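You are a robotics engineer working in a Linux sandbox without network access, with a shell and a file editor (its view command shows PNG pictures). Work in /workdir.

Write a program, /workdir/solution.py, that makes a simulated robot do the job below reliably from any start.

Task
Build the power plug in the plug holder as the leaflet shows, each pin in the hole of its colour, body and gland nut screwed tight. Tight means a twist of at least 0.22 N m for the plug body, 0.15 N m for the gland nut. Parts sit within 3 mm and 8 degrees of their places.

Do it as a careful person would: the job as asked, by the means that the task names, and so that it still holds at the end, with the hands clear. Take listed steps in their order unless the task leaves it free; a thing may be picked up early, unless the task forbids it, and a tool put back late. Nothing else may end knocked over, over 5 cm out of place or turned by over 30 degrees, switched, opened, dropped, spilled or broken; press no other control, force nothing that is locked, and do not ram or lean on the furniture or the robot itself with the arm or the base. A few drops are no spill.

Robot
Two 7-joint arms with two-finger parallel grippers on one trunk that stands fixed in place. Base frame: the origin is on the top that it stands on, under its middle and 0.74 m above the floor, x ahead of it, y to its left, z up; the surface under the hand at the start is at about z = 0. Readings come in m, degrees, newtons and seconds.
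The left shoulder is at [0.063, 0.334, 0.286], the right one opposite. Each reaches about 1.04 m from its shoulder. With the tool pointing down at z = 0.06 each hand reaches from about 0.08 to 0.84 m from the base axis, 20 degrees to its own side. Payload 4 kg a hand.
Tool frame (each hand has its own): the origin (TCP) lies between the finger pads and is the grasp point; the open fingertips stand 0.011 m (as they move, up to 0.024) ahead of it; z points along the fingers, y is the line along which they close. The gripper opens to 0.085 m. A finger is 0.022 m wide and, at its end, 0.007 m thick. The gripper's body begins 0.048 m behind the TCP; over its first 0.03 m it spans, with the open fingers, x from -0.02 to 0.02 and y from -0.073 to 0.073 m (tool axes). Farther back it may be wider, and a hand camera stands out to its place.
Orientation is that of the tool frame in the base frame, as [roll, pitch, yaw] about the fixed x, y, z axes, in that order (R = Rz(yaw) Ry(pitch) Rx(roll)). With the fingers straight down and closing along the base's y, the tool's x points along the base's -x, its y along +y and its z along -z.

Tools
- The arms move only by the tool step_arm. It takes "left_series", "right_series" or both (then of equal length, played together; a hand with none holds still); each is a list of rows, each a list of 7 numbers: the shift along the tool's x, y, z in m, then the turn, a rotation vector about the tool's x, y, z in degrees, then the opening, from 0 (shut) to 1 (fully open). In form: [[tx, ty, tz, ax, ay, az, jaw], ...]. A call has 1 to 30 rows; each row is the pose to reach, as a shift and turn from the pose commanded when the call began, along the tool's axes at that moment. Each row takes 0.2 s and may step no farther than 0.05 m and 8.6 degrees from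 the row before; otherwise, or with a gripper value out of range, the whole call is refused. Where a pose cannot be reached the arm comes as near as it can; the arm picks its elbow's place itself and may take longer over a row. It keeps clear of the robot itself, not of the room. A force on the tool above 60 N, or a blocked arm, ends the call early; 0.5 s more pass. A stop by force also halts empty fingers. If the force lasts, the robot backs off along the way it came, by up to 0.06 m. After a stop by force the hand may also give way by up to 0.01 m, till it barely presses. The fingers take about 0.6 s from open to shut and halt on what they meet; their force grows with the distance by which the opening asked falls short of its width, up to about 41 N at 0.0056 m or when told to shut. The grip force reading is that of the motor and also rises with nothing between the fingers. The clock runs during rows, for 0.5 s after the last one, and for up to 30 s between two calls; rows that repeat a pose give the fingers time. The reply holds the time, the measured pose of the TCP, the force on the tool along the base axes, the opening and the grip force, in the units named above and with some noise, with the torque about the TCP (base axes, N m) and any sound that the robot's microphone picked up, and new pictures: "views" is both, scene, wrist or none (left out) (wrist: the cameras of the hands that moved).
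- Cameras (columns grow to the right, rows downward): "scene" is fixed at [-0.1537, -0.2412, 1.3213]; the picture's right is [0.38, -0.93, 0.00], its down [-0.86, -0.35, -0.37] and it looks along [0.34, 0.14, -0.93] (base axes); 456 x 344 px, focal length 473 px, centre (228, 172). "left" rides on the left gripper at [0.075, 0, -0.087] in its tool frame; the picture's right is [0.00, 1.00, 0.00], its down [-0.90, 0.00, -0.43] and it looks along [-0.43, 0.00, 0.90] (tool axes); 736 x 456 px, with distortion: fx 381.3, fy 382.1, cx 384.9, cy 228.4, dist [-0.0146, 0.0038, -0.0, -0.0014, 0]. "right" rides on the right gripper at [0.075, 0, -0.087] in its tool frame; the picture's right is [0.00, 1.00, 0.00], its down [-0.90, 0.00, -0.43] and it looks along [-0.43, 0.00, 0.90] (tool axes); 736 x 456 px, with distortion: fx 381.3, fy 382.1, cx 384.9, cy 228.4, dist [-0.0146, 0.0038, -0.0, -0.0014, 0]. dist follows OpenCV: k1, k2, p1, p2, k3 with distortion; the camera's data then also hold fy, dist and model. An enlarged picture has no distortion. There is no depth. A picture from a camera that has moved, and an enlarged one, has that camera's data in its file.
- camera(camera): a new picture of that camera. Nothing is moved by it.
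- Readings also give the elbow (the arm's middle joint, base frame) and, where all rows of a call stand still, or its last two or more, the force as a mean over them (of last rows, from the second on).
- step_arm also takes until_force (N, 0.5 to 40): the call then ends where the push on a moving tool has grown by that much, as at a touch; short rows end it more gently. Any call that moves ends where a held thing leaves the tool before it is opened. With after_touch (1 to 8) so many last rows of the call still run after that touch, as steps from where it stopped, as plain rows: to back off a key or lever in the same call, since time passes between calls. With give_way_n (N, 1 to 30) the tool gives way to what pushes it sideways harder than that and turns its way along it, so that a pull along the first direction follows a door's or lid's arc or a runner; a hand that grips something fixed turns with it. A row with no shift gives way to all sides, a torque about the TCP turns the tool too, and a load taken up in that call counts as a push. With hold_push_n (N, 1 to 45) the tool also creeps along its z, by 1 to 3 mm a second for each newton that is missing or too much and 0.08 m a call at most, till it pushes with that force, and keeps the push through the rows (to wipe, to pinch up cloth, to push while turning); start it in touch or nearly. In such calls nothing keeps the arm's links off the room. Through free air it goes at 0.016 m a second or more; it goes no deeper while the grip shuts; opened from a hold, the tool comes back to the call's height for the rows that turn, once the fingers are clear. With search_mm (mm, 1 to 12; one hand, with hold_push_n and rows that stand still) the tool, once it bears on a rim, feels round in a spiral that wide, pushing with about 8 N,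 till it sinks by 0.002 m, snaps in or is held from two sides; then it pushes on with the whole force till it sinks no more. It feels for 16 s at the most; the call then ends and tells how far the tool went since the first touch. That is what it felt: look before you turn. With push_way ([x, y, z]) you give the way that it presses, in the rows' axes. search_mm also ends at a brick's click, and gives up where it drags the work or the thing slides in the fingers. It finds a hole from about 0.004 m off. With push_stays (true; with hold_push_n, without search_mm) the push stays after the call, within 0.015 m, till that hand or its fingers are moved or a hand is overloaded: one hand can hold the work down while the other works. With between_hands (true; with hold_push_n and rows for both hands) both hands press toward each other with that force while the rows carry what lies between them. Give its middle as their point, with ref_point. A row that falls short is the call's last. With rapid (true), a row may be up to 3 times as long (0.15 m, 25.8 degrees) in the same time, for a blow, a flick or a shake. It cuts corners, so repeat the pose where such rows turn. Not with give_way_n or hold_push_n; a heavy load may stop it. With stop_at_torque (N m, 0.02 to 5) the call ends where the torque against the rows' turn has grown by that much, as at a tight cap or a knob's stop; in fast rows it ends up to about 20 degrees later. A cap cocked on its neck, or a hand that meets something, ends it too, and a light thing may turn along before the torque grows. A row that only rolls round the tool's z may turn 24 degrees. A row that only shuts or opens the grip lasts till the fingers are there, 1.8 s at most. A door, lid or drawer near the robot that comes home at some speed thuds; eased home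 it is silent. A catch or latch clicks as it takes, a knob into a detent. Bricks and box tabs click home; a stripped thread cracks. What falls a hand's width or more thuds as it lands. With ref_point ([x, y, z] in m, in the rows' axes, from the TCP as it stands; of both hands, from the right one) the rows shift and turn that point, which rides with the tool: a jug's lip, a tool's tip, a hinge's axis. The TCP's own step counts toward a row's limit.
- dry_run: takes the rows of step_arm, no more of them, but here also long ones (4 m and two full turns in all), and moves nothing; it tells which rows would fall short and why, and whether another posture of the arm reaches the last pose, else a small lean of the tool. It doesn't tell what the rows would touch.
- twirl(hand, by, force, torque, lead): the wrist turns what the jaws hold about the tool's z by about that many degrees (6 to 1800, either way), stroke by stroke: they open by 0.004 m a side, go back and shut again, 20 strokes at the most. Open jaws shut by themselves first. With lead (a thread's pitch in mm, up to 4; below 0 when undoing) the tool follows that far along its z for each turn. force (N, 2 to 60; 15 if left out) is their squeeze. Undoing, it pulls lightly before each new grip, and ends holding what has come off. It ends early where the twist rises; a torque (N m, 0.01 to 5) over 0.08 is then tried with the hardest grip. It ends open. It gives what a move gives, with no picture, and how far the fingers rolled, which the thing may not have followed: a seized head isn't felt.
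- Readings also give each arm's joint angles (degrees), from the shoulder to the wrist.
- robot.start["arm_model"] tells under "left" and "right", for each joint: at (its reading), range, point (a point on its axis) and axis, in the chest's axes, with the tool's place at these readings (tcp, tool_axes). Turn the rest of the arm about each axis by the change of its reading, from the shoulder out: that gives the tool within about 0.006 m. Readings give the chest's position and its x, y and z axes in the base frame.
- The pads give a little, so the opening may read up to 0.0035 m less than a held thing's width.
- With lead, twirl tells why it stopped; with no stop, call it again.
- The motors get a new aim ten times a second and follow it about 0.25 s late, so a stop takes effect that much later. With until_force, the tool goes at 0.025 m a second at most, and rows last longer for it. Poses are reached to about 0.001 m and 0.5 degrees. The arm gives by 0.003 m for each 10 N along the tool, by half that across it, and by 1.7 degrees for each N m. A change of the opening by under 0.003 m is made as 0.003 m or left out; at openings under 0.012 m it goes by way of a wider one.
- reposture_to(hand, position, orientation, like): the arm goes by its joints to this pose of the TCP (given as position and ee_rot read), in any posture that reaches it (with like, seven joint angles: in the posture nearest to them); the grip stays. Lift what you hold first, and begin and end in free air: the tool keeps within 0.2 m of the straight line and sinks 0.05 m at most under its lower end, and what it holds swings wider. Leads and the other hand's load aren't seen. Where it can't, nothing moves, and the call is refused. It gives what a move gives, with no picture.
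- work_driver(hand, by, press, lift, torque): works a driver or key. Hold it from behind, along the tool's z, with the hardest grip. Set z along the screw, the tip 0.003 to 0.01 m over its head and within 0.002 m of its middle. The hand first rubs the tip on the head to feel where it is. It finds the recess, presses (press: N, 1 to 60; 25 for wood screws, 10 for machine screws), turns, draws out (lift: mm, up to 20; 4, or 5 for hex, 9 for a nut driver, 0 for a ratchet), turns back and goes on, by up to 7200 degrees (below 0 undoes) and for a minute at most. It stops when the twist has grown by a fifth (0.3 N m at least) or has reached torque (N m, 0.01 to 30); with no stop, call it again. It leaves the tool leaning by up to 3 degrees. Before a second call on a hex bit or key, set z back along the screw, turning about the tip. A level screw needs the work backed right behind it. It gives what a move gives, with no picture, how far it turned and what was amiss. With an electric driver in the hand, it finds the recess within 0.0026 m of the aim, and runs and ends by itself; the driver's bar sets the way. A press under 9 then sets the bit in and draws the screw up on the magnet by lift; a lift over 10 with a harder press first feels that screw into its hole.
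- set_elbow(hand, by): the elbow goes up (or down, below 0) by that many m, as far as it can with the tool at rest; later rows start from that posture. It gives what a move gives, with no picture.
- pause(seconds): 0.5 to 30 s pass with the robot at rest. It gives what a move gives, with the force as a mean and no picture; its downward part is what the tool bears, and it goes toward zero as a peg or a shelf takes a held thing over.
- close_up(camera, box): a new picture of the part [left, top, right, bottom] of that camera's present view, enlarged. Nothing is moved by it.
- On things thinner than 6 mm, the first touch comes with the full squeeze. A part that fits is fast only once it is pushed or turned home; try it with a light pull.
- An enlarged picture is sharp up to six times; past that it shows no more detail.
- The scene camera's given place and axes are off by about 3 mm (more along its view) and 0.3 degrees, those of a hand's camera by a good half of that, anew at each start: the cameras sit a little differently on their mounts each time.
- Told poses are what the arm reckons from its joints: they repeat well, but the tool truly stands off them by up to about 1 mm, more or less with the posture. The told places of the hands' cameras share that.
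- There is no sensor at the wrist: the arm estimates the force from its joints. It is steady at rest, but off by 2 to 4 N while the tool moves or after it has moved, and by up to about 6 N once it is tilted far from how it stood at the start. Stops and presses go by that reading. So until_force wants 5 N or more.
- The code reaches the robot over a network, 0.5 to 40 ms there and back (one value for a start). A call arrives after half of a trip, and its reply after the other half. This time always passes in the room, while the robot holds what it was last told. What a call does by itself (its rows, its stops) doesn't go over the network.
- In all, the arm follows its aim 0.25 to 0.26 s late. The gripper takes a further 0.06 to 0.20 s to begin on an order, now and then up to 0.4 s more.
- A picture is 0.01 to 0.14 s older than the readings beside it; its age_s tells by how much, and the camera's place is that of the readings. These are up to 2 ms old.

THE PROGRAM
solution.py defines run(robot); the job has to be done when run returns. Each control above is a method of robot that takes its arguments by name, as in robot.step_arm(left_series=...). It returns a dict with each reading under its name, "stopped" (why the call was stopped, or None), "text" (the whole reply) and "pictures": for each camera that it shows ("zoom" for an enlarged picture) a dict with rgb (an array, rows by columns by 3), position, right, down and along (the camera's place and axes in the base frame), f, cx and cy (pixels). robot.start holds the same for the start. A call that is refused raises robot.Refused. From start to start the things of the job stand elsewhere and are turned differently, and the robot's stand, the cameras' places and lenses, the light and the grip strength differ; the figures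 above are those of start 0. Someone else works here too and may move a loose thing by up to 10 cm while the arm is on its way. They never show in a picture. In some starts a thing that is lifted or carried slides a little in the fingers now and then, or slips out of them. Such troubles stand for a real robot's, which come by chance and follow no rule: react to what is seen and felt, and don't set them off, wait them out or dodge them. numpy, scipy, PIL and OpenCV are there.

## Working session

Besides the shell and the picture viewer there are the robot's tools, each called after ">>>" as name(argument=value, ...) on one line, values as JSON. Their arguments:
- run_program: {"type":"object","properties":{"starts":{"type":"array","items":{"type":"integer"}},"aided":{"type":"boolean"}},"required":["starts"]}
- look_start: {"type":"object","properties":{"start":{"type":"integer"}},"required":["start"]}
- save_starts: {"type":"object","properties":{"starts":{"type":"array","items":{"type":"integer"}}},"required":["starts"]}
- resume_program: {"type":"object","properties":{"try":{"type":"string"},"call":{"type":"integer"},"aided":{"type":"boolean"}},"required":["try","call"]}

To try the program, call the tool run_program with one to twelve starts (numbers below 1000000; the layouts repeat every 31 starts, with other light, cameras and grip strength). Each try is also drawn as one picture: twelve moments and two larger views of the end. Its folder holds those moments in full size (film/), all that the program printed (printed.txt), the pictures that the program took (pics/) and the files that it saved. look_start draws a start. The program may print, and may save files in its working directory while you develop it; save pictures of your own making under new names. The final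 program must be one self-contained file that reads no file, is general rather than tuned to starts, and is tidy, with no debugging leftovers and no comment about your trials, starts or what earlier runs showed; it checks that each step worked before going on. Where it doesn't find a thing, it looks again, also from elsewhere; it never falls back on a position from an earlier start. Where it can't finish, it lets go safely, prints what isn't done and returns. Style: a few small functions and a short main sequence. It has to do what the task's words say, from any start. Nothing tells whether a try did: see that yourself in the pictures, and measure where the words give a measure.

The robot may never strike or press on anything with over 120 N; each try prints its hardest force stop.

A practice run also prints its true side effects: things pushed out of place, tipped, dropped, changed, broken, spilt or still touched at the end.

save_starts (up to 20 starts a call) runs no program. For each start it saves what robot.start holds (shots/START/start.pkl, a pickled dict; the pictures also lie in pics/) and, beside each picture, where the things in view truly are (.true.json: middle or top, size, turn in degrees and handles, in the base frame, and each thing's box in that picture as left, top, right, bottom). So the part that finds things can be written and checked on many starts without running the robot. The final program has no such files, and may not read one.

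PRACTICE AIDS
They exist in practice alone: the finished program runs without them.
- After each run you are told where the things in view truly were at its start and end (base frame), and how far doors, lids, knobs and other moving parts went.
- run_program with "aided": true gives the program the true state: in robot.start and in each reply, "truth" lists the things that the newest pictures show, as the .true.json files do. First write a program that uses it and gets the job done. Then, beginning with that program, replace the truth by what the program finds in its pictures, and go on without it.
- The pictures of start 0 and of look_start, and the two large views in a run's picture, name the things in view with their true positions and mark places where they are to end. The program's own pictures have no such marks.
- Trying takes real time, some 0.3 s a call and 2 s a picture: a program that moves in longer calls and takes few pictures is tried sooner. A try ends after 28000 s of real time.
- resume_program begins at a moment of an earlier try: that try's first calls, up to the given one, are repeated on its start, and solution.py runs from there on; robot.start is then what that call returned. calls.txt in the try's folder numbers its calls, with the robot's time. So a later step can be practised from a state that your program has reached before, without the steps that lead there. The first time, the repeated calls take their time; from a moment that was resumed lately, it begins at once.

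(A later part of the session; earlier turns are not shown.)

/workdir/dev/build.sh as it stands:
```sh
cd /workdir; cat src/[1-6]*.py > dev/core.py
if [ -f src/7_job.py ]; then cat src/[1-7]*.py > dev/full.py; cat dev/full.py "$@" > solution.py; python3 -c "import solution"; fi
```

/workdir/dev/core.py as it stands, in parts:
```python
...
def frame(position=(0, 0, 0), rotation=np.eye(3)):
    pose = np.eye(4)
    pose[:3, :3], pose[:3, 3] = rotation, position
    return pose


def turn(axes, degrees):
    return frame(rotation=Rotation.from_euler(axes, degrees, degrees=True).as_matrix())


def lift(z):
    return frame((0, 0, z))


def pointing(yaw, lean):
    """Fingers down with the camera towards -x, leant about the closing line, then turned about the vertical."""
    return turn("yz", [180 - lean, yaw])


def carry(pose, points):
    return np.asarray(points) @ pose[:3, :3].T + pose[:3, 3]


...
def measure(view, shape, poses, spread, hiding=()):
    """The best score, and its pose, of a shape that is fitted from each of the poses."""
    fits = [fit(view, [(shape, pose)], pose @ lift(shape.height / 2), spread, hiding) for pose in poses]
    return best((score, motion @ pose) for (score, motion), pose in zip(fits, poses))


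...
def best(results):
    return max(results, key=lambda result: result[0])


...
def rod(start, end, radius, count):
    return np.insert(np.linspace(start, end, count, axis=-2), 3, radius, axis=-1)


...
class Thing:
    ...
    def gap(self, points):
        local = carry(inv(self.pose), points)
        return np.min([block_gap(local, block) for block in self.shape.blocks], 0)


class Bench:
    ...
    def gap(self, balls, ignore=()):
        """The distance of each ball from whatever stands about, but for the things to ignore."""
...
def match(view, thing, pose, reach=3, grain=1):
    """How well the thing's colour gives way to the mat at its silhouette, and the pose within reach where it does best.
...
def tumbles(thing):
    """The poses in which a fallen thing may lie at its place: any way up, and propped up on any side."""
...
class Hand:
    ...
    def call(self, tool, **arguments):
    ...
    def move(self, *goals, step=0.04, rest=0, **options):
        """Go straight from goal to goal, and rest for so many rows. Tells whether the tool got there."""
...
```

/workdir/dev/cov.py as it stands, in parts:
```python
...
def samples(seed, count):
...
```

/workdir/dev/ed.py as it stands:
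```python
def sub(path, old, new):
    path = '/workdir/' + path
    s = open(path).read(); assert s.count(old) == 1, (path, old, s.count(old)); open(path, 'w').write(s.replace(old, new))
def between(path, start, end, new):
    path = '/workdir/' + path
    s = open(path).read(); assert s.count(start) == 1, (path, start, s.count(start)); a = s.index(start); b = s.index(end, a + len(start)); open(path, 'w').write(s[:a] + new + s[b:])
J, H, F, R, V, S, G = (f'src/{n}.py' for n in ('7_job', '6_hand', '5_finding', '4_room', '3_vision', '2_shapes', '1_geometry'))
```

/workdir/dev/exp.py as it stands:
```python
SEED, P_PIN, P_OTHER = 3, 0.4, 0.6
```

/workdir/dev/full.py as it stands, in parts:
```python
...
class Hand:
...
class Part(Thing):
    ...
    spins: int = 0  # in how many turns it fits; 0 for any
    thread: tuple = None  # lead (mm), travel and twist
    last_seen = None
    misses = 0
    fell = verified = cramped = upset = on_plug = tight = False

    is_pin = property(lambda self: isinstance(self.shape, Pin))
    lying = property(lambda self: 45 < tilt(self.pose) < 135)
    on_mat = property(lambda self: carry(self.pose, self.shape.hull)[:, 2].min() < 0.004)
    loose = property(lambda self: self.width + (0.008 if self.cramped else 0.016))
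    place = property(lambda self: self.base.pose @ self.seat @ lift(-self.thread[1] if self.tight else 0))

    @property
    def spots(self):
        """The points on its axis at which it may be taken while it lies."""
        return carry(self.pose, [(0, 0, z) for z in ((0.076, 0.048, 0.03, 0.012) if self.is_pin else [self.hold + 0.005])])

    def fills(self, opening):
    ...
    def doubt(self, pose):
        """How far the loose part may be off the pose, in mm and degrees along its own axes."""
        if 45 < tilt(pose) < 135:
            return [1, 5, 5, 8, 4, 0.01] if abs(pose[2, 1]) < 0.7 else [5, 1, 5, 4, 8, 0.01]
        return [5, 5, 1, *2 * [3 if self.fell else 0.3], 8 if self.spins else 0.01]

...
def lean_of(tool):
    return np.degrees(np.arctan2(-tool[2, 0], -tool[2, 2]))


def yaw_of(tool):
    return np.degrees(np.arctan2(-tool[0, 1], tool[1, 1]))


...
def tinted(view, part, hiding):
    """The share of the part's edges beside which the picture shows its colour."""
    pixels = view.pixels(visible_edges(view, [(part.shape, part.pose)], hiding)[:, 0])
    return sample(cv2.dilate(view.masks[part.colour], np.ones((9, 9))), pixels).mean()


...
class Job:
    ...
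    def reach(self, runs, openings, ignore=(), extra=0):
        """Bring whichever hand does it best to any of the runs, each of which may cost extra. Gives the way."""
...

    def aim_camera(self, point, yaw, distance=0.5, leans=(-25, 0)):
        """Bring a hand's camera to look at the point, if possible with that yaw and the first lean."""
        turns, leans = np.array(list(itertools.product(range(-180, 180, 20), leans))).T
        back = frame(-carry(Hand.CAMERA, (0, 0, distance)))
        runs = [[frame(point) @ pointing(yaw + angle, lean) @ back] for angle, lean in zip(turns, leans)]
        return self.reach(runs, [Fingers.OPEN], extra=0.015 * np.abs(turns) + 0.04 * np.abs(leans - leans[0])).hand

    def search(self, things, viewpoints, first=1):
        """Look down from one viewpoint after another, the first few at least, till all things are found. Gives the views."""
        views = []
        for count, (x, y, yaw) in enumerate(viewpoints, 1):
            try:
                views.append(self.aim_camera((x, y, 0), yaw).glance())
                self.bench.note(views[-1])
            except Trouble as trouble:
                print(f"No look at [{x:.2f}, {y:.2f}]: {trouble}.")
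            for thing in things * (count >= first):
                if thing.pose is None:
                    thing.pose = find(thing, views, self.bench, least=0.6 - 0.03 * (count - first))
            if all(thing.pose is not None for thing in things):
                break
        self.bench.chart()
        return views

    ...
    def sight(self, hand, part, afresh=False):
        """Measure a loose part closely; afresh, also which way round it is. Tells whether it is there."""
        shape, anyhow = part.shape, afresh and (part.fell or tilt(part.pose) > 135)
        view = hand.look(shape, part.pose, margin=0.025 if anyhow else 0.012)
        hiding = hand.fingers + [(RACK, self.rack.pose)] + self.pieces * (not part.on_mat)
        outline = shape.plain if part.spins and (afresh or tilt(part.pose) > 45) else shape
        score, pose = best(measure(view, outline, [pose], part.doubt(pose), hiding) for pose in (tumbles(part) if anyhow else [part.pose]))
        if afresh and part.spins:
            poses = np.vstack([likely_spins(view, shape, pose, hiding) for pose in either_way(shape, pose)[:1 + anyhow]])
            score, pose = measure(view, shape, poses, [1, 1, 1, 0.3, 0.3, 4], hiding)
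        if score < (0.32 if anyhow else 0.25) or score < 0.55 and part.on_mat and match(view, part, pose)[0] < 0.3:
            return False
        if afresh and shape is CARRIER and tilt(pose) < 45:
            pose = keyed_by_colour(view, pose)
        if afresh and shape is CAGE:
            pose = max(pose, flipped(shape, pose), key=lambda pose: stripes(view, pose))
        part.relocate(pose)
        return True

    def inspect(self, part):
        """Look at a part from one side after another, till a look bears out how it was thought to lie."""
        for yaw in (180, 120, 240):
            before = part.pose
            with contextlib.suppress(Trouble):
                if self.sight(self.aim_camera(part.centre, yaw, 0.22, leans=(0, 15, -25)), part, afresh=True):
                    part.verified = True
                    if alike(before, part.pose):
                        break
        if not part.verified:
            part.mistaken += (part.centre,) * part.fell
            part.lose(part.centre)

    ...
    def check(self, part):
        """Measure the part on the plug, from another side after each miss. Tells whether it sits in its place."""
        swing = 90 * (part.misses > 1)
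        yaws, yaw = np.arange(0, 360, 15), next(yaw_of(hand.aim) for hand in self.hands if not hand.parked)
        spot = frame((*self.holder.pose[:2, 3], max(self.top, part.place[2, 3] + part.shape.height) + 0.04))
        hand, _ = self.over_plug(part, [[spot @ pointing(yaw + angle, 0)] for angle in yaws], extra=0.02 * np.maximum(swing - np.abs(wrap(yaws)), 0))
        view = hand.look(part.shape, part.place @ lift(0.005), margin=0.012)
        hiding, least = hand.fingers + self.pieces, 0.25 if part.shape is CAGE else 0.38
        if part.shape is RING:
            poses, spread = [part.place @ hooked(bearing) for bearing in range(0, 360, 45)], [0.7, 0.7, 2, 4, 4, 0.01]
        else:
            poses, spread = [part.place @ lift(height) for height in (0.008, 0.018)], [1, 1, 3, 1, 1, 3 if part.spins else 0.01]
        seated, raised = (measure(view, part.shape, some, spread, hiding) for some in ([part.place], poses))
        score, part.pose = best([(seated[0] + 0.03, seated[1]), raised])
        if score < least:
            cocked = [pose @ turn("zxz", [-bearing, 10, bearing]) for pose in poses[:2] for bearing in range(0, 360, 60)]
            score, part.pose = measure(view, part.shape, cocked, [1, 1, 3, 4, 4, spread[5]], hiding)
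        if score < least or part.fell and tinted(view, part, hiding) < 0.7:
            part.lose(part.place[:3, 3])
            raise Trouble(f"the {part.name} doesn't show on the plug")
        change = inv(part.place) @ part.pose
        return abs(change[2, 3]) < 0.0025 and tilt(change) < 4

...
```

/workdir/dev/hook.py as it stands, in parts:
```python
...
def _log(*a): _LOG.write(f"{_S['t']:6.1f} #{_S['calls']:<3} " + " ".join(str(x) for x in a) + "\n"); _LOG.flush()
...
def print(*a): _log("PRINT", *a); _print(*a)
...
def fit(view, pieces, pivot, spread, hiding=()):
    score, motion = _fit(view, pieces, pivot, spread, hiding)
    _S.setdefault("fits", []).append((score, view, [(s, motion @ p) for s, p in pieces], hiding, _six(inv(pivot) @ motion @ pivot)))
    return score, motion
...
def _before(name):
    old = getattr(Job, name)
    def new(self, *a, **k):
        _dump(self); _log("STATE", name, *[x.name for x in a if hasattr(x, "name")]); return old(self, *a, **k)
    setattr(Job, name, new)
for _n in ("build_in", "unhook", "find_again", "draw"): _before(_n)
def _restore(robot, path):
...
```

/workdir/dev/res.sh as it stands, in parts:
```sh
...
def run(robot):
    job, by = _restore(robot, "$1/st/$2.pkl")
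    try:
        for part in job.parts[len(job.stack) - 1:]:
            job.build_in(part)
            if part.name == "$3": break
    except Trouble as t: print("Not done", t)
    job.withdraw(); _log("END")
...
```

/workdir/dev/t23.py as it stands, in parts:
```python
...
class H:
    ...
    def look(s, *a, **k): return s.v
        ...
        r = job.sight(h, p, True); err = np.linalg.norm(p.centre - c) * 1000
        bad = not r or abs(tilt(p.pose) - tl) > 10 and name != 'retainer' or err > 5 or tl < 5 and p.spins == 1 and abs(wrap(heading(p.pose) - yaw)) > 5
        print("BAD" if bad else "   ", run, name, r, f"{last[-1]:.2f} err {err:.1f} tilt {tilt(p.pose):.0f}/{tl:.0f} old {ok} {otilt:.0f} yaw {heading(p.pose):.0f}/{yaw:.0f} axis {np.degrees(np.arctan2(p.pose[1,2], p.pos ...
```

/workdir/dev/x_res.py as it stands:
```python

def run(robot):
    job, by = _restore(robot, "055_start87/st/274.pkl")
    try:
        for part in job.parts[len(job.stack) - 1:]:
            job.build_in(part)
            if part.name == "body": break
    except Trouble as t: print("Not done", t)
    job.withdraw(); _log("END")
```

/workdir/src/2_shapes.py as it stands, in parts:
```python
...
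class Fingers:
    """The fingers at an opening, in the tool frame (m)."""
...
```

View /workdir/dev/a.png

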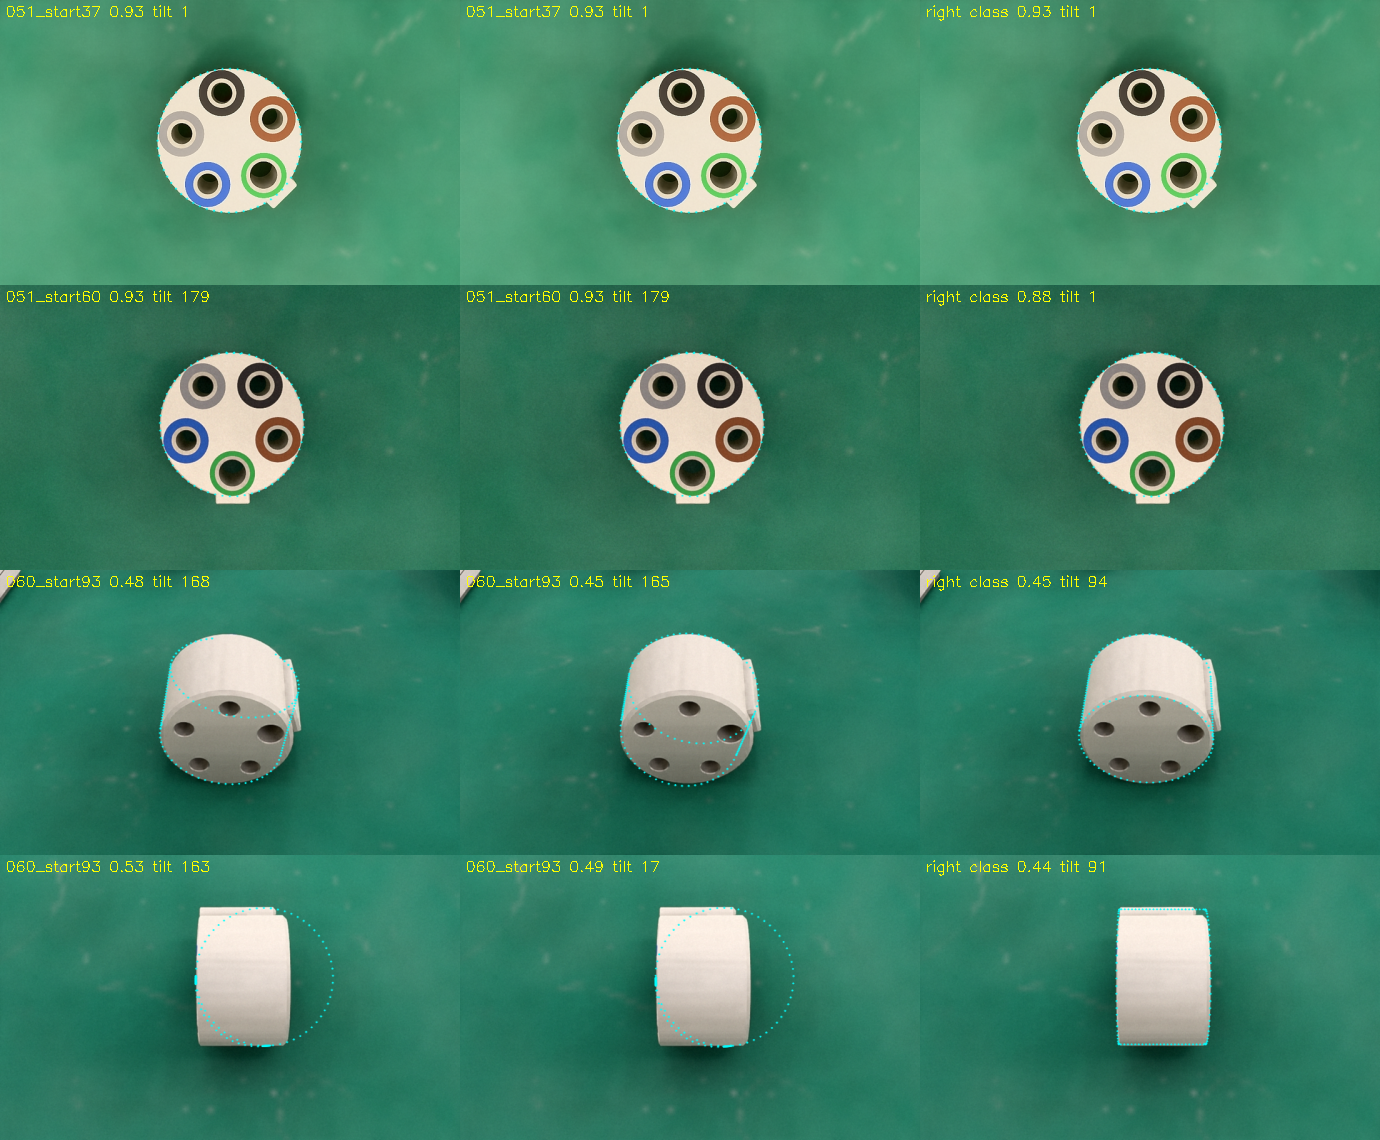

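```bash
cd /workdir/dev && python3 - <<'EOF'
from ed import *
sub(J, """        score, pose = best(measure(view, outline, [pose], part.doubt(pose), hiding) for pose in (tumbles(part) if anyhow else [part.pose]))
""", """        fits = [measure(view, outline, [pose], part.doubt(pose), hiding) for pose in (tumbles(part) if anyhow else [part.pose])]
        score, pose = max(fits, key=lambda fit: fit[0] + 0.5 * part.on_mat * match(view, part, fit[1], reach=0)[0])
""")
sub(J, "leans=(0, 15, -25)", "leans=(0, 15, 30)")
EOF
cd .. && sh dev/build.sh dev/hook.py && cd dev && sed -i 's/err > 5 or/err > 7 or/' t23.py && (timeout 570 python3 t23.py carrier > t23_c.txt & timeout 570 python3 t23.py shell retainer > t23_s.txt; wait; wc -l t23_?.txt; grep -h "BAD\|/90" t23_?.txt); cat cov.py
```

```text
  42 t23_c.txt
  71 t23_s.txt
 113 total
BAD 050_start27 carrier True 0.76 err 3.6 tilt 11/0 old True 0 yaw -89/-89 axis 91
BAD 051_start37 carrier True 0.95 err 2.6 tilt 179/0 old True 1 yaw 150/165 axis 67
    051_start60 carrier True 0.88 err 3.4 tilt 91/90 old True 91 yaw -90/-90 axis -90
BAD 051_start60 carrier True 0.94 err 2.6 tilt 179/0 old True 180 yaw -135/16 axis -149
    060_start101 carrier True 0.47 err 1.8 tilt 87/90 old True 84 yaw 159/159 axis 159
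    060_start101 carrier True 0.73 err 2.3 tilt 89/90 old True 88 yaw 159/159 axis 159
    060_start101 carrier True 0.83 err 1.2 tilt 91/90 old True 89 yaw 159/159 axis 159
    060_start93 carrier True 0.88 err 1.0 tilt 91/90 old True 90 yaw -89/-89 axis -89
    060_start93 carrier True 0.82 err 2.0 tilt 91/90 old True 89 yaw -88/92 axis -88
BAD 060_start93 carrier True 0.33 err 5.6 tilt 168/90 old True 80 yaw -22/92 axis 34
BAD 060_start93 carrier True 0.54 err 8.0 tilt 89/90 old True 87 yaw -88/92 axis -88
    060_start93 carrier True 0.81 err 1.9 tilt 91/90 old True 89 yaw -88/92 axis -88
    049_start21 shell True 0.60 err 4.6 tilt 89/89 old True 89 yaw -90/90 axis -90
BAD 060_start101 shell True 0.52 err 4.5 tilt 0/0 old True 0 yaw -177/66 axis 157
BAD 060_start101 shell True 0.54 err 3.7 tilt 0/0 old True 0 yaw 30/66 axis 83
BAD 060_start94 shell True 0.54 err 1.4 tilt 0/0 old True 0 yaw -147/-122 axis -146
BAD 060_start94 shell True 0.50 err 1.2 tilt 1/0 old True 2 yaw -50/-122 axis -73
BAD 060_start94 shell True 0.50 err 1.4 tilt 0/0 old True 1 yaw 97/-122 axis -68
BAD 060_start94 shell True 0.50 err 1.5 tilt 0/0 old True 0 yaw 84/-122 axis -108
BAD 060_start94 shell True 0.53 err 1.3 tilt 1/0 old True 0 yaw 175/-122 axis 178
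BAD 060_start94 shell True 0.50 err 1.5 tilt 0/0 old True 1 yaw 78/-122 axis -105
from feas import *
import collections
def contact(job, p):
    b = job.bench; pts = carry(p.pose, p.shape.hull); balls = np.insert(pts, 3, 0, axis=1); out = {}
    out["wall"] = b.fences[0][0][b.cells(pts)].min(); k = b.fences[0][0][b.cells(pts)].argmin()
    name = "carton" if b.fences[4][0][b.cells(pts[k])] < 0.025 else "leaflet"; out[name] = out.pop("wall")
    out["mast"] = min(block_gap(carry(inv(pose), pts), blk).min() for pose, blk in b.MAST[:2])
    out["base"] = min(np.linalg.norm((pts - f)[:, :2], axis=1).min() - 0.047 for f in b.feet[1:])
    for t in b.others([p]):
        if t.pose[2, 3] < 0.005 or t.name == "holder": out[t.name if t.name in ("holder", "rack") else "part"] = min(out.get("part", 9) if t.name not in ("holder", "rack") else 9, t.gap(pts).min())
    k = min(out, key=out.get); return k, out[k]
def samples(seed, count):
    rng = np.random.default_rng(seed)
    for n in range(count):
        if n % 12 == 0: layout = int(rng.choice(sorted(RUNS))); job, by = load(layout); home = {p: p.pose for p in job.parts}
        i = rng.choice([0, 0, 1, 1, 3, 3, 4, 5, 7, 8, 9, 9, 10, 11, 12]); p = job.parts[i]; job.stack = [job.holder]
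        for q in job.parts: q.pose = home[q]; q.on_plug = q.fell = q.cramped = False
        for q in job.parts[:i]: q.pose = q.place; job.stack.append(q)
        flat = p.shape.height < p.shape.radius
        while True:
            rest = np.eye(4) if flat or not p.is_pin and rng.random() < 0.15 else laid(p.shape)
            p.pose = frame((rng.uniform(-0.09, 0.56), rng.uniform(-0.5, 0.55), 0)) @ turn("z", rng.uniform(0, 360)) @ rest
            k, g = contact(job, p)
            if 0 < g < 0.012 and k != "part" and np.linalg.norm((p.centre - job.holder.pose[:3, 3])[:2]) < 0.35 and job.bench.mat[job.bench.cells(p.centre)]: break
        p.fell = True
        yield layout, job, p, k
if __name__ == "__main__":
    for layout, job, p, k in samples(int(sys.argv[1]), int(sys.argv[2])):
        c, a = p.centre * 1000, np.degrees(np.arctan2(p.pose[1, 2], p.pose[0, 2])) if p.lying else 999
        print(layout, p.name.split()[-1], k, pickable(job, p), c.round(), round(a), flush=True)
```

```bash
cd /workdir/dev && cat > t25.py <<'EOF'
from cov import *
import full
class Stop(Exception): pass
def tv(h, way, *a): raise Stop(way)
Hand.travel = tv; out = collections.Counter()
for layout, job, p, k in samples(int(sys.argv[1]), 240):
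    ys = []
    for yaw in (180, 120, 240):
        try: job.aim_camera(p.centre, yaw, 0.22, leans=(0, 15, 30))
        except Stop as s: w = s.args[0]; ys.append((round(yaw_of(w.poses[0])), round(lean_of(w.poses[0]))))
        except Trouble: ys.append(None)
    n = len(set(ys)) if ys[0] else 0; out[k, n] += 1
    if n < 2: print(layout, p.name, k, (p.centre * 1000).round(), ys)
print(sorted(out.items()))
EOF
(python3 t25.py 1 > t25_1.txt & python3 t25.py 2 > t25_2.txt; wait; cat t25_1.txt t25_2.txt | cut -c1-400)
```

```text
Traceback (most recent call last):
  File "/workdir/dev/t25.py", line 9, in <module>
    try: job.aim_camera(p.centre, yaw, 0.22, leans=(0, 15, 30))
         ~~~~~~~~~~~~~~^^^^^^^^^^^^^^^^^^^^^^^^^^^^^^^^^^^^^^^^
  File "/workdir/dev/full.py", line 1152, in aim_camera
    return self.reach(runs, [Fingers.OPEN], extra=0.015 * np.abs(turns) + 0.04 * np.abs(leans - leans[0])).hand
           ~~~~~~~~~~^^^^^^^^^^^^^^^^^^^^^^^^^^^^^^^^^^^^^^^^^^^^^^^^^^^^^^^^^^^^^^^^^^^^^^^^^^^^^^^^^^^^^
  File "/workdir/dev/full.py", line 1142, in reach
    way.hand.travel(way, Fingers.OPEN if any(openings) else 0)
    ~~~~~~~~~~~~~~~^^^^^^^^^^^^^^^^^^^^^^^^^^^^^^^^^^^^^^^^^^^
  File "/workdir/dev/feas.py", line 17, in travel
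    h.route(way.posture); raise Got(way)
                          ^^^^^^^^^^^^^^
feas.Got: Way(hand=<full.Hand object at 0x7f5801bd4e10>, poses=array([[[ 1.  , -0.  , -0.  ,  0.38],
        [-0.  , -1.  ,  0.  ,  0.05],
        [-0.  ,  0.  , -1.  ,  0.12],
        [ 0.  ,  0.  ,  0.  ,  1.  ]]]), posture=array([ 0.84,  0.64, -0.04,  1.61,  0.03,  0.89, -0.89]), cost=np.float64(0.6264110667419406))
Traceback (most recent call last):
  File "/workdir/dev/t25.py", line 9, in <module>
    try: job.aim_camera(p.centre, yaw, 0.22, leans=(0, 15, 30))
         ~~~~~~~~~~~~~~^^^^^^^^^^^^^^^^^^^^^^^^^^^^^^^^^^^^^^^^
  File "/workdir/dev/full.py", line 1152, in aim_camera
    return self.reach(runs, [Fingers.OPEN], extra=0.015 * np.abs(turns) + 0.04 * np.abs(leans - leans[0])).hand
           ~~~~~~~~~~^^^^^^^^^^^^^^^^^^^^^^^^^^^^^^^^^^^^^^^^^^^^^^^^^^^^^^^^^^^^^^^^^^^^^^^^^^^^^^^^^^^^^
  File "/workdir/dev/full.py", line 1142, in reach
    way.hand.travel(way, Fingers.OPEN if any(openings) else 0)
    ~~~~~~~~~~~~~~~^^^^^^^^^^^^^^^^^^^^^^^^^^^^^^^^^^^^^^^^^^^
  File "/workdir/dev/feas.py", line 17, in travel
    h.route(way.posture); raise Got(way)
                          ^^^^^^^^^^^^^^
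feas.Got: Way(hand=<full.Hand object at 0x7fef0475cad0>, poses=array([[[-0.94, -0.34,  0.  ,  0.47],
        [-0.34,  0.94,  0.  ,  0.31],
        [-0.  ,  0.  , -1.  ,  0.13],
        [ 0.  ,  0.  ,  0.  ,  1.  ]]]), posture=array([ 0.02,  0.46, -0.05,  1.88,  0.03,  0.8 ,  2.71]), cost=np.float64(3.1854228529239705))
```

```bash
cd /workdir/dev && sed -i 's/except Stop as s/except Got as s/; /^def tv/d; s/^Hand.travel = tv; //' t25.py && (timeout 560 python3 t25.py 1 > t25_1.txt & timeout 560 python3 t25.py 2 > t25_2.txt; wait; cat t25_1.txt t25_2.txt | cut -c1-400 | tail -50)
```

```text
14 grey pin carton [524. 317.   7.] [(20, 0), (20, 0), (20, 0)]
20 grommet carton [488. 353.  14.] [(20, 0), (20, 0), (20, 0)]
28 shell mast [-71. -54.  30.] [(120, 15), (120, 15), (120, 15)]
28 carrier mast [-65.  56.  15.] [(-120, 15), (-120, 15), (-120, 15)]
5 retainer base [ 38. 400.   6.] [(-120, 30), (-120, 30), (-120, 30)]
5 brown pin base [ 34. 243.   7.] [(120, 15), (120, 15), (120, 15)]
28 brown pin carton [451. 168.   7.] [(20, 0), (20, 0), (20, 0)]
29 shell base [ 21. 250.  29.] [(120, 15), (120, 15), (120, 15)]
6 cage holder [132. 299.  14.] [(-160, 15), (-160, 15), (-160, 15)]
20 body base [ 35. 404.  30.] [(-140, 30), (-140, 30), (-140, 30)]
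[(('base', 1), 4), (('base', 2), 26), (('base', 3), 14), (('carton', 1), 3), (('carton', 2), 8), (('carton', 3), 1), (('holder', 1), 1), (('holder', 2), 5), (('holder', 3), 52), (('leaflet', 2), 37), (('leaflet', 3), 9), (('mast', 1), 2), (('mast', 2), 21), (('mast', 3), 13), (('rack', 2), 3), (('rack', 3), 41)]
25 carrier carton [489. 314.  22.] [(20, 0), (20, 0), (20, 0)]
25 carrier base [ 40. 251.  22.] [(120, 15), (120, 15), (120, 15)]
9 brown pin carton [517. 400.   7.] [(20, 30), (20, 30), (20, 30)]
11 shell mast [-69. -43.  30.] [(120, 15), (120, 15), (120, 15)]
22 shell mast [-72.  56.  30.] [(-120, 15), (-120, 15), (-120, 15)]
14 retainer mast [-55.  52.   6.] [(-120, 15), (-120, 15), (-120, 15)]
20 grey pin mast [ 44. -50.   7.] [(120, 0), (120, 0), (120, 0)]
20 brown pin mast [-52. -32.   7.] [(100, 15), (100, 15), (100, 15)]
20 brown pin mast [-50. -55.   7.] [(120, 15), (120, 15), (120, 15)]
6 carrier mast [-79.  35.  22.] [(-100, 15), (-100, 15), (-100, 15)]
6 brown pin mast [-79.  49.   7.] [(-120, 15), (-120, 15), (-120, 15)]
12 brown pin mast [-68.  49.   7.] [(-120, 15), (-120, 15), (-120, 15)]
30 carrier base [ 57. 255.  15.] [(120, 15), (120, 15), (120, 15)]
30 cage carton [559. 236.  14.] [(-20, 30), (-20, 30), (-20, 30)]
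[(('base', 1), 2), (('base', 2), 25), (('base', 3), 6), (('carton', 1), 3), (('carton', 2), 9), (('carton', 3), 1), (('holder', 2), 5), (('holder', 3), 58), (('leaflet', 2), 36), (('leaflet', 3), 11), (('mast', 1), 9), (('mast', 2), 30), (('mast', 3), 9), (('rack', 3), 36)]
```

```bash
cd /workdir/dev && python3 - <<'EOF'
from ed import *
between(J, "    def aim_camera(", "    def search(", '''    def aim_camera(self, point, yaw, distance=0.5, leans=(-25, 0)):
        """Bring a hand's camera to look at the point, if possible with a free sight, that yaw and the first lean."""
        turns, leans = np.array(list(itertools.product(range(-180, 180, 20), leans))).T
        back = frame(-carry(Hand.CAMERA, (0, 0, distance)))
        tools = np.array([frame(point) @ pointing(yaw + angle, lean) @ back for angle, lean in zip(turns, leans)])
        hidden = np.sum(self.bench.gap(rod(point, (tools @ Hand.CAMERA)[:, :3, 3], 0, 12)) < 0, 1)
        return self.reach(tools[:, None], [Fingers.OPEN], extra=hidden + 0.015 * np.abs(turns) + 0.04 * np.abs(leans - leans[0])).hand

''')
sub('dev/hook.py', '''for _n in ("build_in", "unhook", "find_again", "draw"): _before(_n)''', '''for _n in ("build_in", "unhook", "find_again", "draw", "inspect"): _before(_n)''')
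EOF
cd .. && sed -i 's/for part in job.parts\[len(job.stack) - 1:\]:/for part in job.parts[len(job.stack) - 1:]:\n            $4/' dev/res.sh && cat dev/res.sh && sh dev/res.sh 060_start92 376 body
```

```text
# usage: res.sh run call [last part]
cd /workdir; cat > dev/x_res.py <<F

def run(robot):
    job, by = _restore(robot, "$1/st/$2.pkl")
    try:
        for part in job.parts[len(job.stack) - 1:]:
            $4
            job.build_in(part)
            if part.name == "$3": break
    except Trouble as t: print("Not done", t)
    job.withdraw(); _log("END")
F
sh dev/build.sh dev/hook.py dev/x_res.py
```

>>> resume_program(try="060_start92", call=376, aided=true)

```text
start 92: the program ran to its end; ended at 824 s after 85 calls; force stops 0; side effects: none; picture: runs/061_start92/film.png
truly, at the start (base frame, m): plug shell middle [0.129, 0.222, 0.032], turned 96.0 degrees; contact carrier middle [0.31, 0.247, 0.015], turned 149.0 degrees; green contact pin middle [0.28, -0.298, 0.049], turned -90.0 degrees; brown contact pin middle [0.28, -0.184, 0.048], turned -90.0 degrees; black contact pin middle [0.28, -0.336, 0.048], turned -90.0 degrees; grey contact pin middle [0.28, -0.222, 0.048], turned -90.0 degrees; pin retainer middle [0.4, 0.256, 0.006], turned 118.0 degrees; sealing ring middle [0.161, 0.101, 0.004], turned 125.0 degrees; clamping cage middle [0.117, -0.214, 0.012], turned -156.0 degrees; cable grommet middle [0.5, -0.319, 0.013], turned 106.0 degrees; plug body middle [0.366, 0.103, 0.03], turned 89.0 degrees; gland nut middle [0.151, -0.289, 0.017], turned -75.0 degrees; leaflet middle [0.521, -0.015, 0.133], turned -90.0 degrees; parts carton middle [0.655, -0.39, 0.075], turned -92.0 degrees
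truly, at the end (base frame, m): plug shell middle [0.288, 0.075, 0.042], turned -92.0 degrees; grey contact pin middle [0.302, 0.083, 0.063], turned -166.0 degrees; blue contact pin middle [0.285, 0.09, 0.063], turned -32.0 degrees; pin retainer middle [0.289, 0.075, 0.092], turned -128.0 degrees; sealing ring middle [0.29, 0.075, 0.061], turned 80.0 degrees; clamping cage middle [0.117, -0.214, 0.012], turned -156.0 degrees; cable grommet middle [0.5, -0.319, 0.013], turned 106.0 degrees; plug body middle [0.29, 0.075, 0.104], turned 22.0 degrees; gland nut middle [0.151, -0.289, 0.017], turned -75.0 degrees
```

```bash
cd /workdir && sed -E 's/o[0-9]+ \[[^]]*\]//' runs/061_start92/log.txt | grep -v "twirl" | cut -c1-200 | head -40
```

```text
   0.0 #0   STATE build_in body
   0.0 #0   STATE inspect body
 604.4 #2      travel right glide  604.4s [ 66.  40.  23.  84. -17.  60. -79.] off [ 14.  24. -17.  14.]
 605.4 #4   sight body True  [-0.6  2.8 -0.8  0.9 -0.1  0. ] [362.3 102.3  30.1] yaw 96.7 tilt 90 true [362. 102.  29.] yaw 97 tilt 90 [0.1s]
 605.4 #4   plan body None [0.0s]
 608.3 #5      travel right glide  2.9s [ 85.  20.  21.  73.  16.  78. -68.] off [16. 25. -9.  7.]
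 609.3 #7   search 1   [[0.9, 0.6, -6.2], [-0.6, -0.6, 1.8]] [0.2s]
 609.3 #7   plan body None [0.1s]
 609.3 #7   STATE draw body
 622.6 #9      travel right glide  13.3s [ 60.  33.  16.  91. -10.  57. -41.] off [ 11.  17. -11.  10.]
 635.2 #14  draw body from [362. 102.  30.] right lean 0 yaw -180 cost -4.69 at [346.12 193.77  63.19] [9.5s]
 635.2 #14  STATE find_again body
 638.8 #16     travel right glide  3.6s [ 89.  20.  26.  73.  14.  78. -66.] off [ 20.  30. -11.   9.]
 639.8 #18  search 1 body [355. 233.  29.] tilt 90; true [356. 235.  29.] yaw 15 tilt 108  [[0.9, 0.6, -6.2], [-0.6, -0.6, 1.8]] [0.7s]
 639.8 #18  STATE inspect body
 643.1 #19     travel right glide  3.3s [ 66.  55.  13.  51. -11.  76. -55.] off [  5.  12. -10.   5.]
 644.1 #21  sight body True  [-0.9 -1.3  2.   0.1 -0.4 -0. ] [356.4 235.2  29.5] yaw 80.3 tilt 104 true [356. 235.  29.] yaw 15 tilt 108 [1.4s]
 647.7 #22     travel right glide  3.6s [  72.   53.   27.   57.  -22.   74. -108.] off [  8.  19. -15.   9.]
 648.7 #24  sight body True  [  3.4  -0.5   1.6  -2.6 -10.7   0. ] [357.1 234.9  30.6] yaw 82.5 tilt 109 true [356. 235.  29.] yaw 15 tilt 108 [1.5s]
 648.7 #24  plan body left lean 45 yaw -98 cost 0.29 at [356.76 232.58  47.56] [1.2s]
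 666.2 #30     travel left JOINTS  17.5s [-28.  31.  -1. 120. -40.  65. -27.] off [ 0.  0. -0.  0.]
 668.0 #33  sight body True  [ 1.1  1.6  1.6 -0.2 -0.4 -0. ] [355.7 236.3  29. ] yaw 82.7 tilt 108 true [356. 235.  29.] yaw 15 tilt 108 [0.1s]
 670.1 #36  sight body True  [ 0.2 -0.4 -0.1  0.1 -0.  -0. ] [356.  236.1  28.8] yaw 82.6 tilt 108 true [356. 235.  29.] yaw 15 tilt 108 [0.1s]
 683.5 #42     travel left glide body 6.4s [-56.  64. -59.  97.   6.  91. 126.] off [-18. -36.  17. -28.]
 684.5 #44  sight_held body  [ 1.  -0.3 -0.3 -0.1  9.2 -0.2] left lean -63 yaw 45 cost 0.42 at [299.35  85.43 101.96] 0.0585 [0.6s]
 684.5 #45  sight_stack  [-1.2 -0.9  0.8 -0.3 -0.   0.1] [1.8s]
 694.7 #47     let_go body part at [ 0.4  0.8 -0.   0.4 -0.6 44.8] [2.  1.9 8. ]
 697.5 #49  insert  [ 0.3  0.7  0.1 -0.  -0.   0.5] [2.7s]
 700.2 #50     travel left glide  2.7s [ 10.  20. -48. 114.  18.  54.  53.] off [-36. -46.  18. -19.]
 701.2 #52  sight_stack  [ 0.4  0.5 -0.5  0.2 -0.1 -0. ] [1.2s]
 701.2 #53  check body True   [-0.1 -0.3  1.   0.1 -0.1 -0. ] [-0.1 -0.2  1.   0.1 -0.1 -0. ] true [290.  75. 111.] yaw -53 tilt 0 [1.6s]
 704.3 #54     travel left glide  3.1s [  9.  18. -48. 113.  17.  56.  54.] off [-40. -51.  17. -19.]
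 705.3 #56  sight_stack  [-0.3  0.2 -0.3  0.1 -0.  -0. ] [1.1s]
 813.0 #78  screw  [2.1s]
 814.2 #79     travel left glide  1.2s [ 15.  19. -41. 115.  16.  52.  41.] off [-34. -43.  16. -17.]
 815.2 #81  sight_stack  [ 0.4 -0.2  0.1 -0.1  0.  -0. ] [1.1s]
 815.2 #82  check body True tint 1.00 absent cage 0.37 tint 0.73  [-0.2  0.2  0.8  0.2 -0.1 -0. ] [-0.1  0.4  0.8  0.2 -0.1 -0. ] true [290.  75. 104.] yaw -68 tilt 0 [1.5s]
 823.8 #85  END
```

```bash
cd /workdir/dev && cat > drop2.py <<'EOF'

# ======== practice only: let go of a part over the plug, to exercise the recovery
_D2 = dict(plan=None)
_ins0 = Job.insert
def _ins(j, h, part):
    if _D2["plan"] is None:
        rng = np.random.default_rng(int(h.robot.start["pictures"]["scene"]["rgb"].sum()) + SEED)
        _D2["plan"] = {t.name: (rng.uniform(0.003, 0.028), rng.uniform(0, 360)) for t in j.parts if rng.random() < (Q_PIN if t.is_pin else Q_OTHER)}
    if part.name not in _D2["plan"]: return _ins0(j, h, part)
    r, a = _D2["plan"].pop(part.name)
    h.move(frame(carry(turn("z", a), (r, 0, 0))) @ h.way.poses[1], step=0.02)
    _log("DROP", part.name, f"{1000 * r:.0f} mm off the plug")
    h.robot.step_arm(views="none", **{f"{h.side}_series": 3 * [[0, 0, 0, 0, 0, 0, min(1, (part.width + 0.012) / 0.085)]]}); h.robot.pause(seconds=2)
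    h.call("pause", seconds=0.5)
Job.insert = _ins
EOF
echo 'SEED, P_PIN, P_OTHER, Q_PIN, Q_OTHER = 4, 0, 0, 0.15, 0.5' > exp.py
python3 - <<'EOF'
from ed import *
sub(J, """        if score < least or part.fell and tinted(view, part, hiding) < 0.7:
""", """        if score < least and part.fell and part.misses > 1:
            part.pose = part.place
            view = hand.look(part.shape, part.place @ lift(0.02), margin=0.04)
            perches = [lift(self.top - sunk) @ pose for pose in tumbles(part)[1:] for sunk in (0, 0.012)]
            score, part.pose = measure(view, part.shape.plain, perches, [12, 12, 6, 6, 6, 0.01], hiding)
        if score < least or part.fell and tinted(view, part, hiding) < 0.7:
""")
EOF
grep -n "def tumbles" -A10 ../src/5_finding.py
```

```text
76:def tumbles(thing):
77-    """The poses in which a fallen thing may lie at its place: any way up, and propped up on any side."""
78-    shape, poses = thing.shape, either_way(thing.shape, thing.pose)
79-    propped = [turn("zxz", [-yaw, 15, yaw]) @ pose for yaw in range(0, 360, 60) for pose in poses]
80-    for pose in rests(shape) + propped:
81-        x, y, _ = thing.centre - carry(pose, (0, 0, shape.height / 2))
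82-        poses.append(frame((x, y, -carry(pose, shape.hull)[:, 2].min())) @ pose)
83-    return poses
84-
85-
86-def find(thing, views, bench, least):
```

```bash
cd /workdir/dev && python3 - <<'EOF'
from ed import *
sub(F, '''def tumbles(thing):
    """The poses in which a fallen thing may lie at its place: any way up, and propped up on any side."""''',
'''def tumbles(thing, floor):
    """The poses in which a fallen thing may lie at its place, at that height: any way up, and propped up on any side."""''')
sub(F, "frame((x, y, -carry(pose, shape.hull)[:, 2].min()))", "frame((x, y, floor - carry(pose, shape.hull)[:, 2].min()))")
sub(J, """    on_mat = property(lambda self: carry(self.pose, self.shape.hull)[:, 2].min() < 0.004)
""", """    bottom = property(lambda self: carry(self.pose, self.shape.hull)[:, 2].min())
    on_mat = property(lambda self: self.bottom < 0.004)
""")
sub(J, """        fits = [measure(view, outline, [pose], part.doubt(pose), hiding) for pose in (tumbles(part) if anyhow else [part.pose])]
""", """        poses = tumbles(part, 0 if part.on_mat else part.bottom) if anyhow else [part.pose]
        fits = [measure(view, outline, [pose], part.doubt(pose), hiding) for pose in poses]
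""")
sub(J, "perches = [lift(self.top - sunk) @ pose for pose in tumbles(part)[1:] for sunk in (0, 0.012)]", "perches = tumbles(part, self.top) + tumbles(part, self.top - 0.012)")
EOF
cd .. && sh dev/build.sh dev/hook.py dev/drop.py dev/drop2.py dev/exp.py
```

```text
(no output)
```

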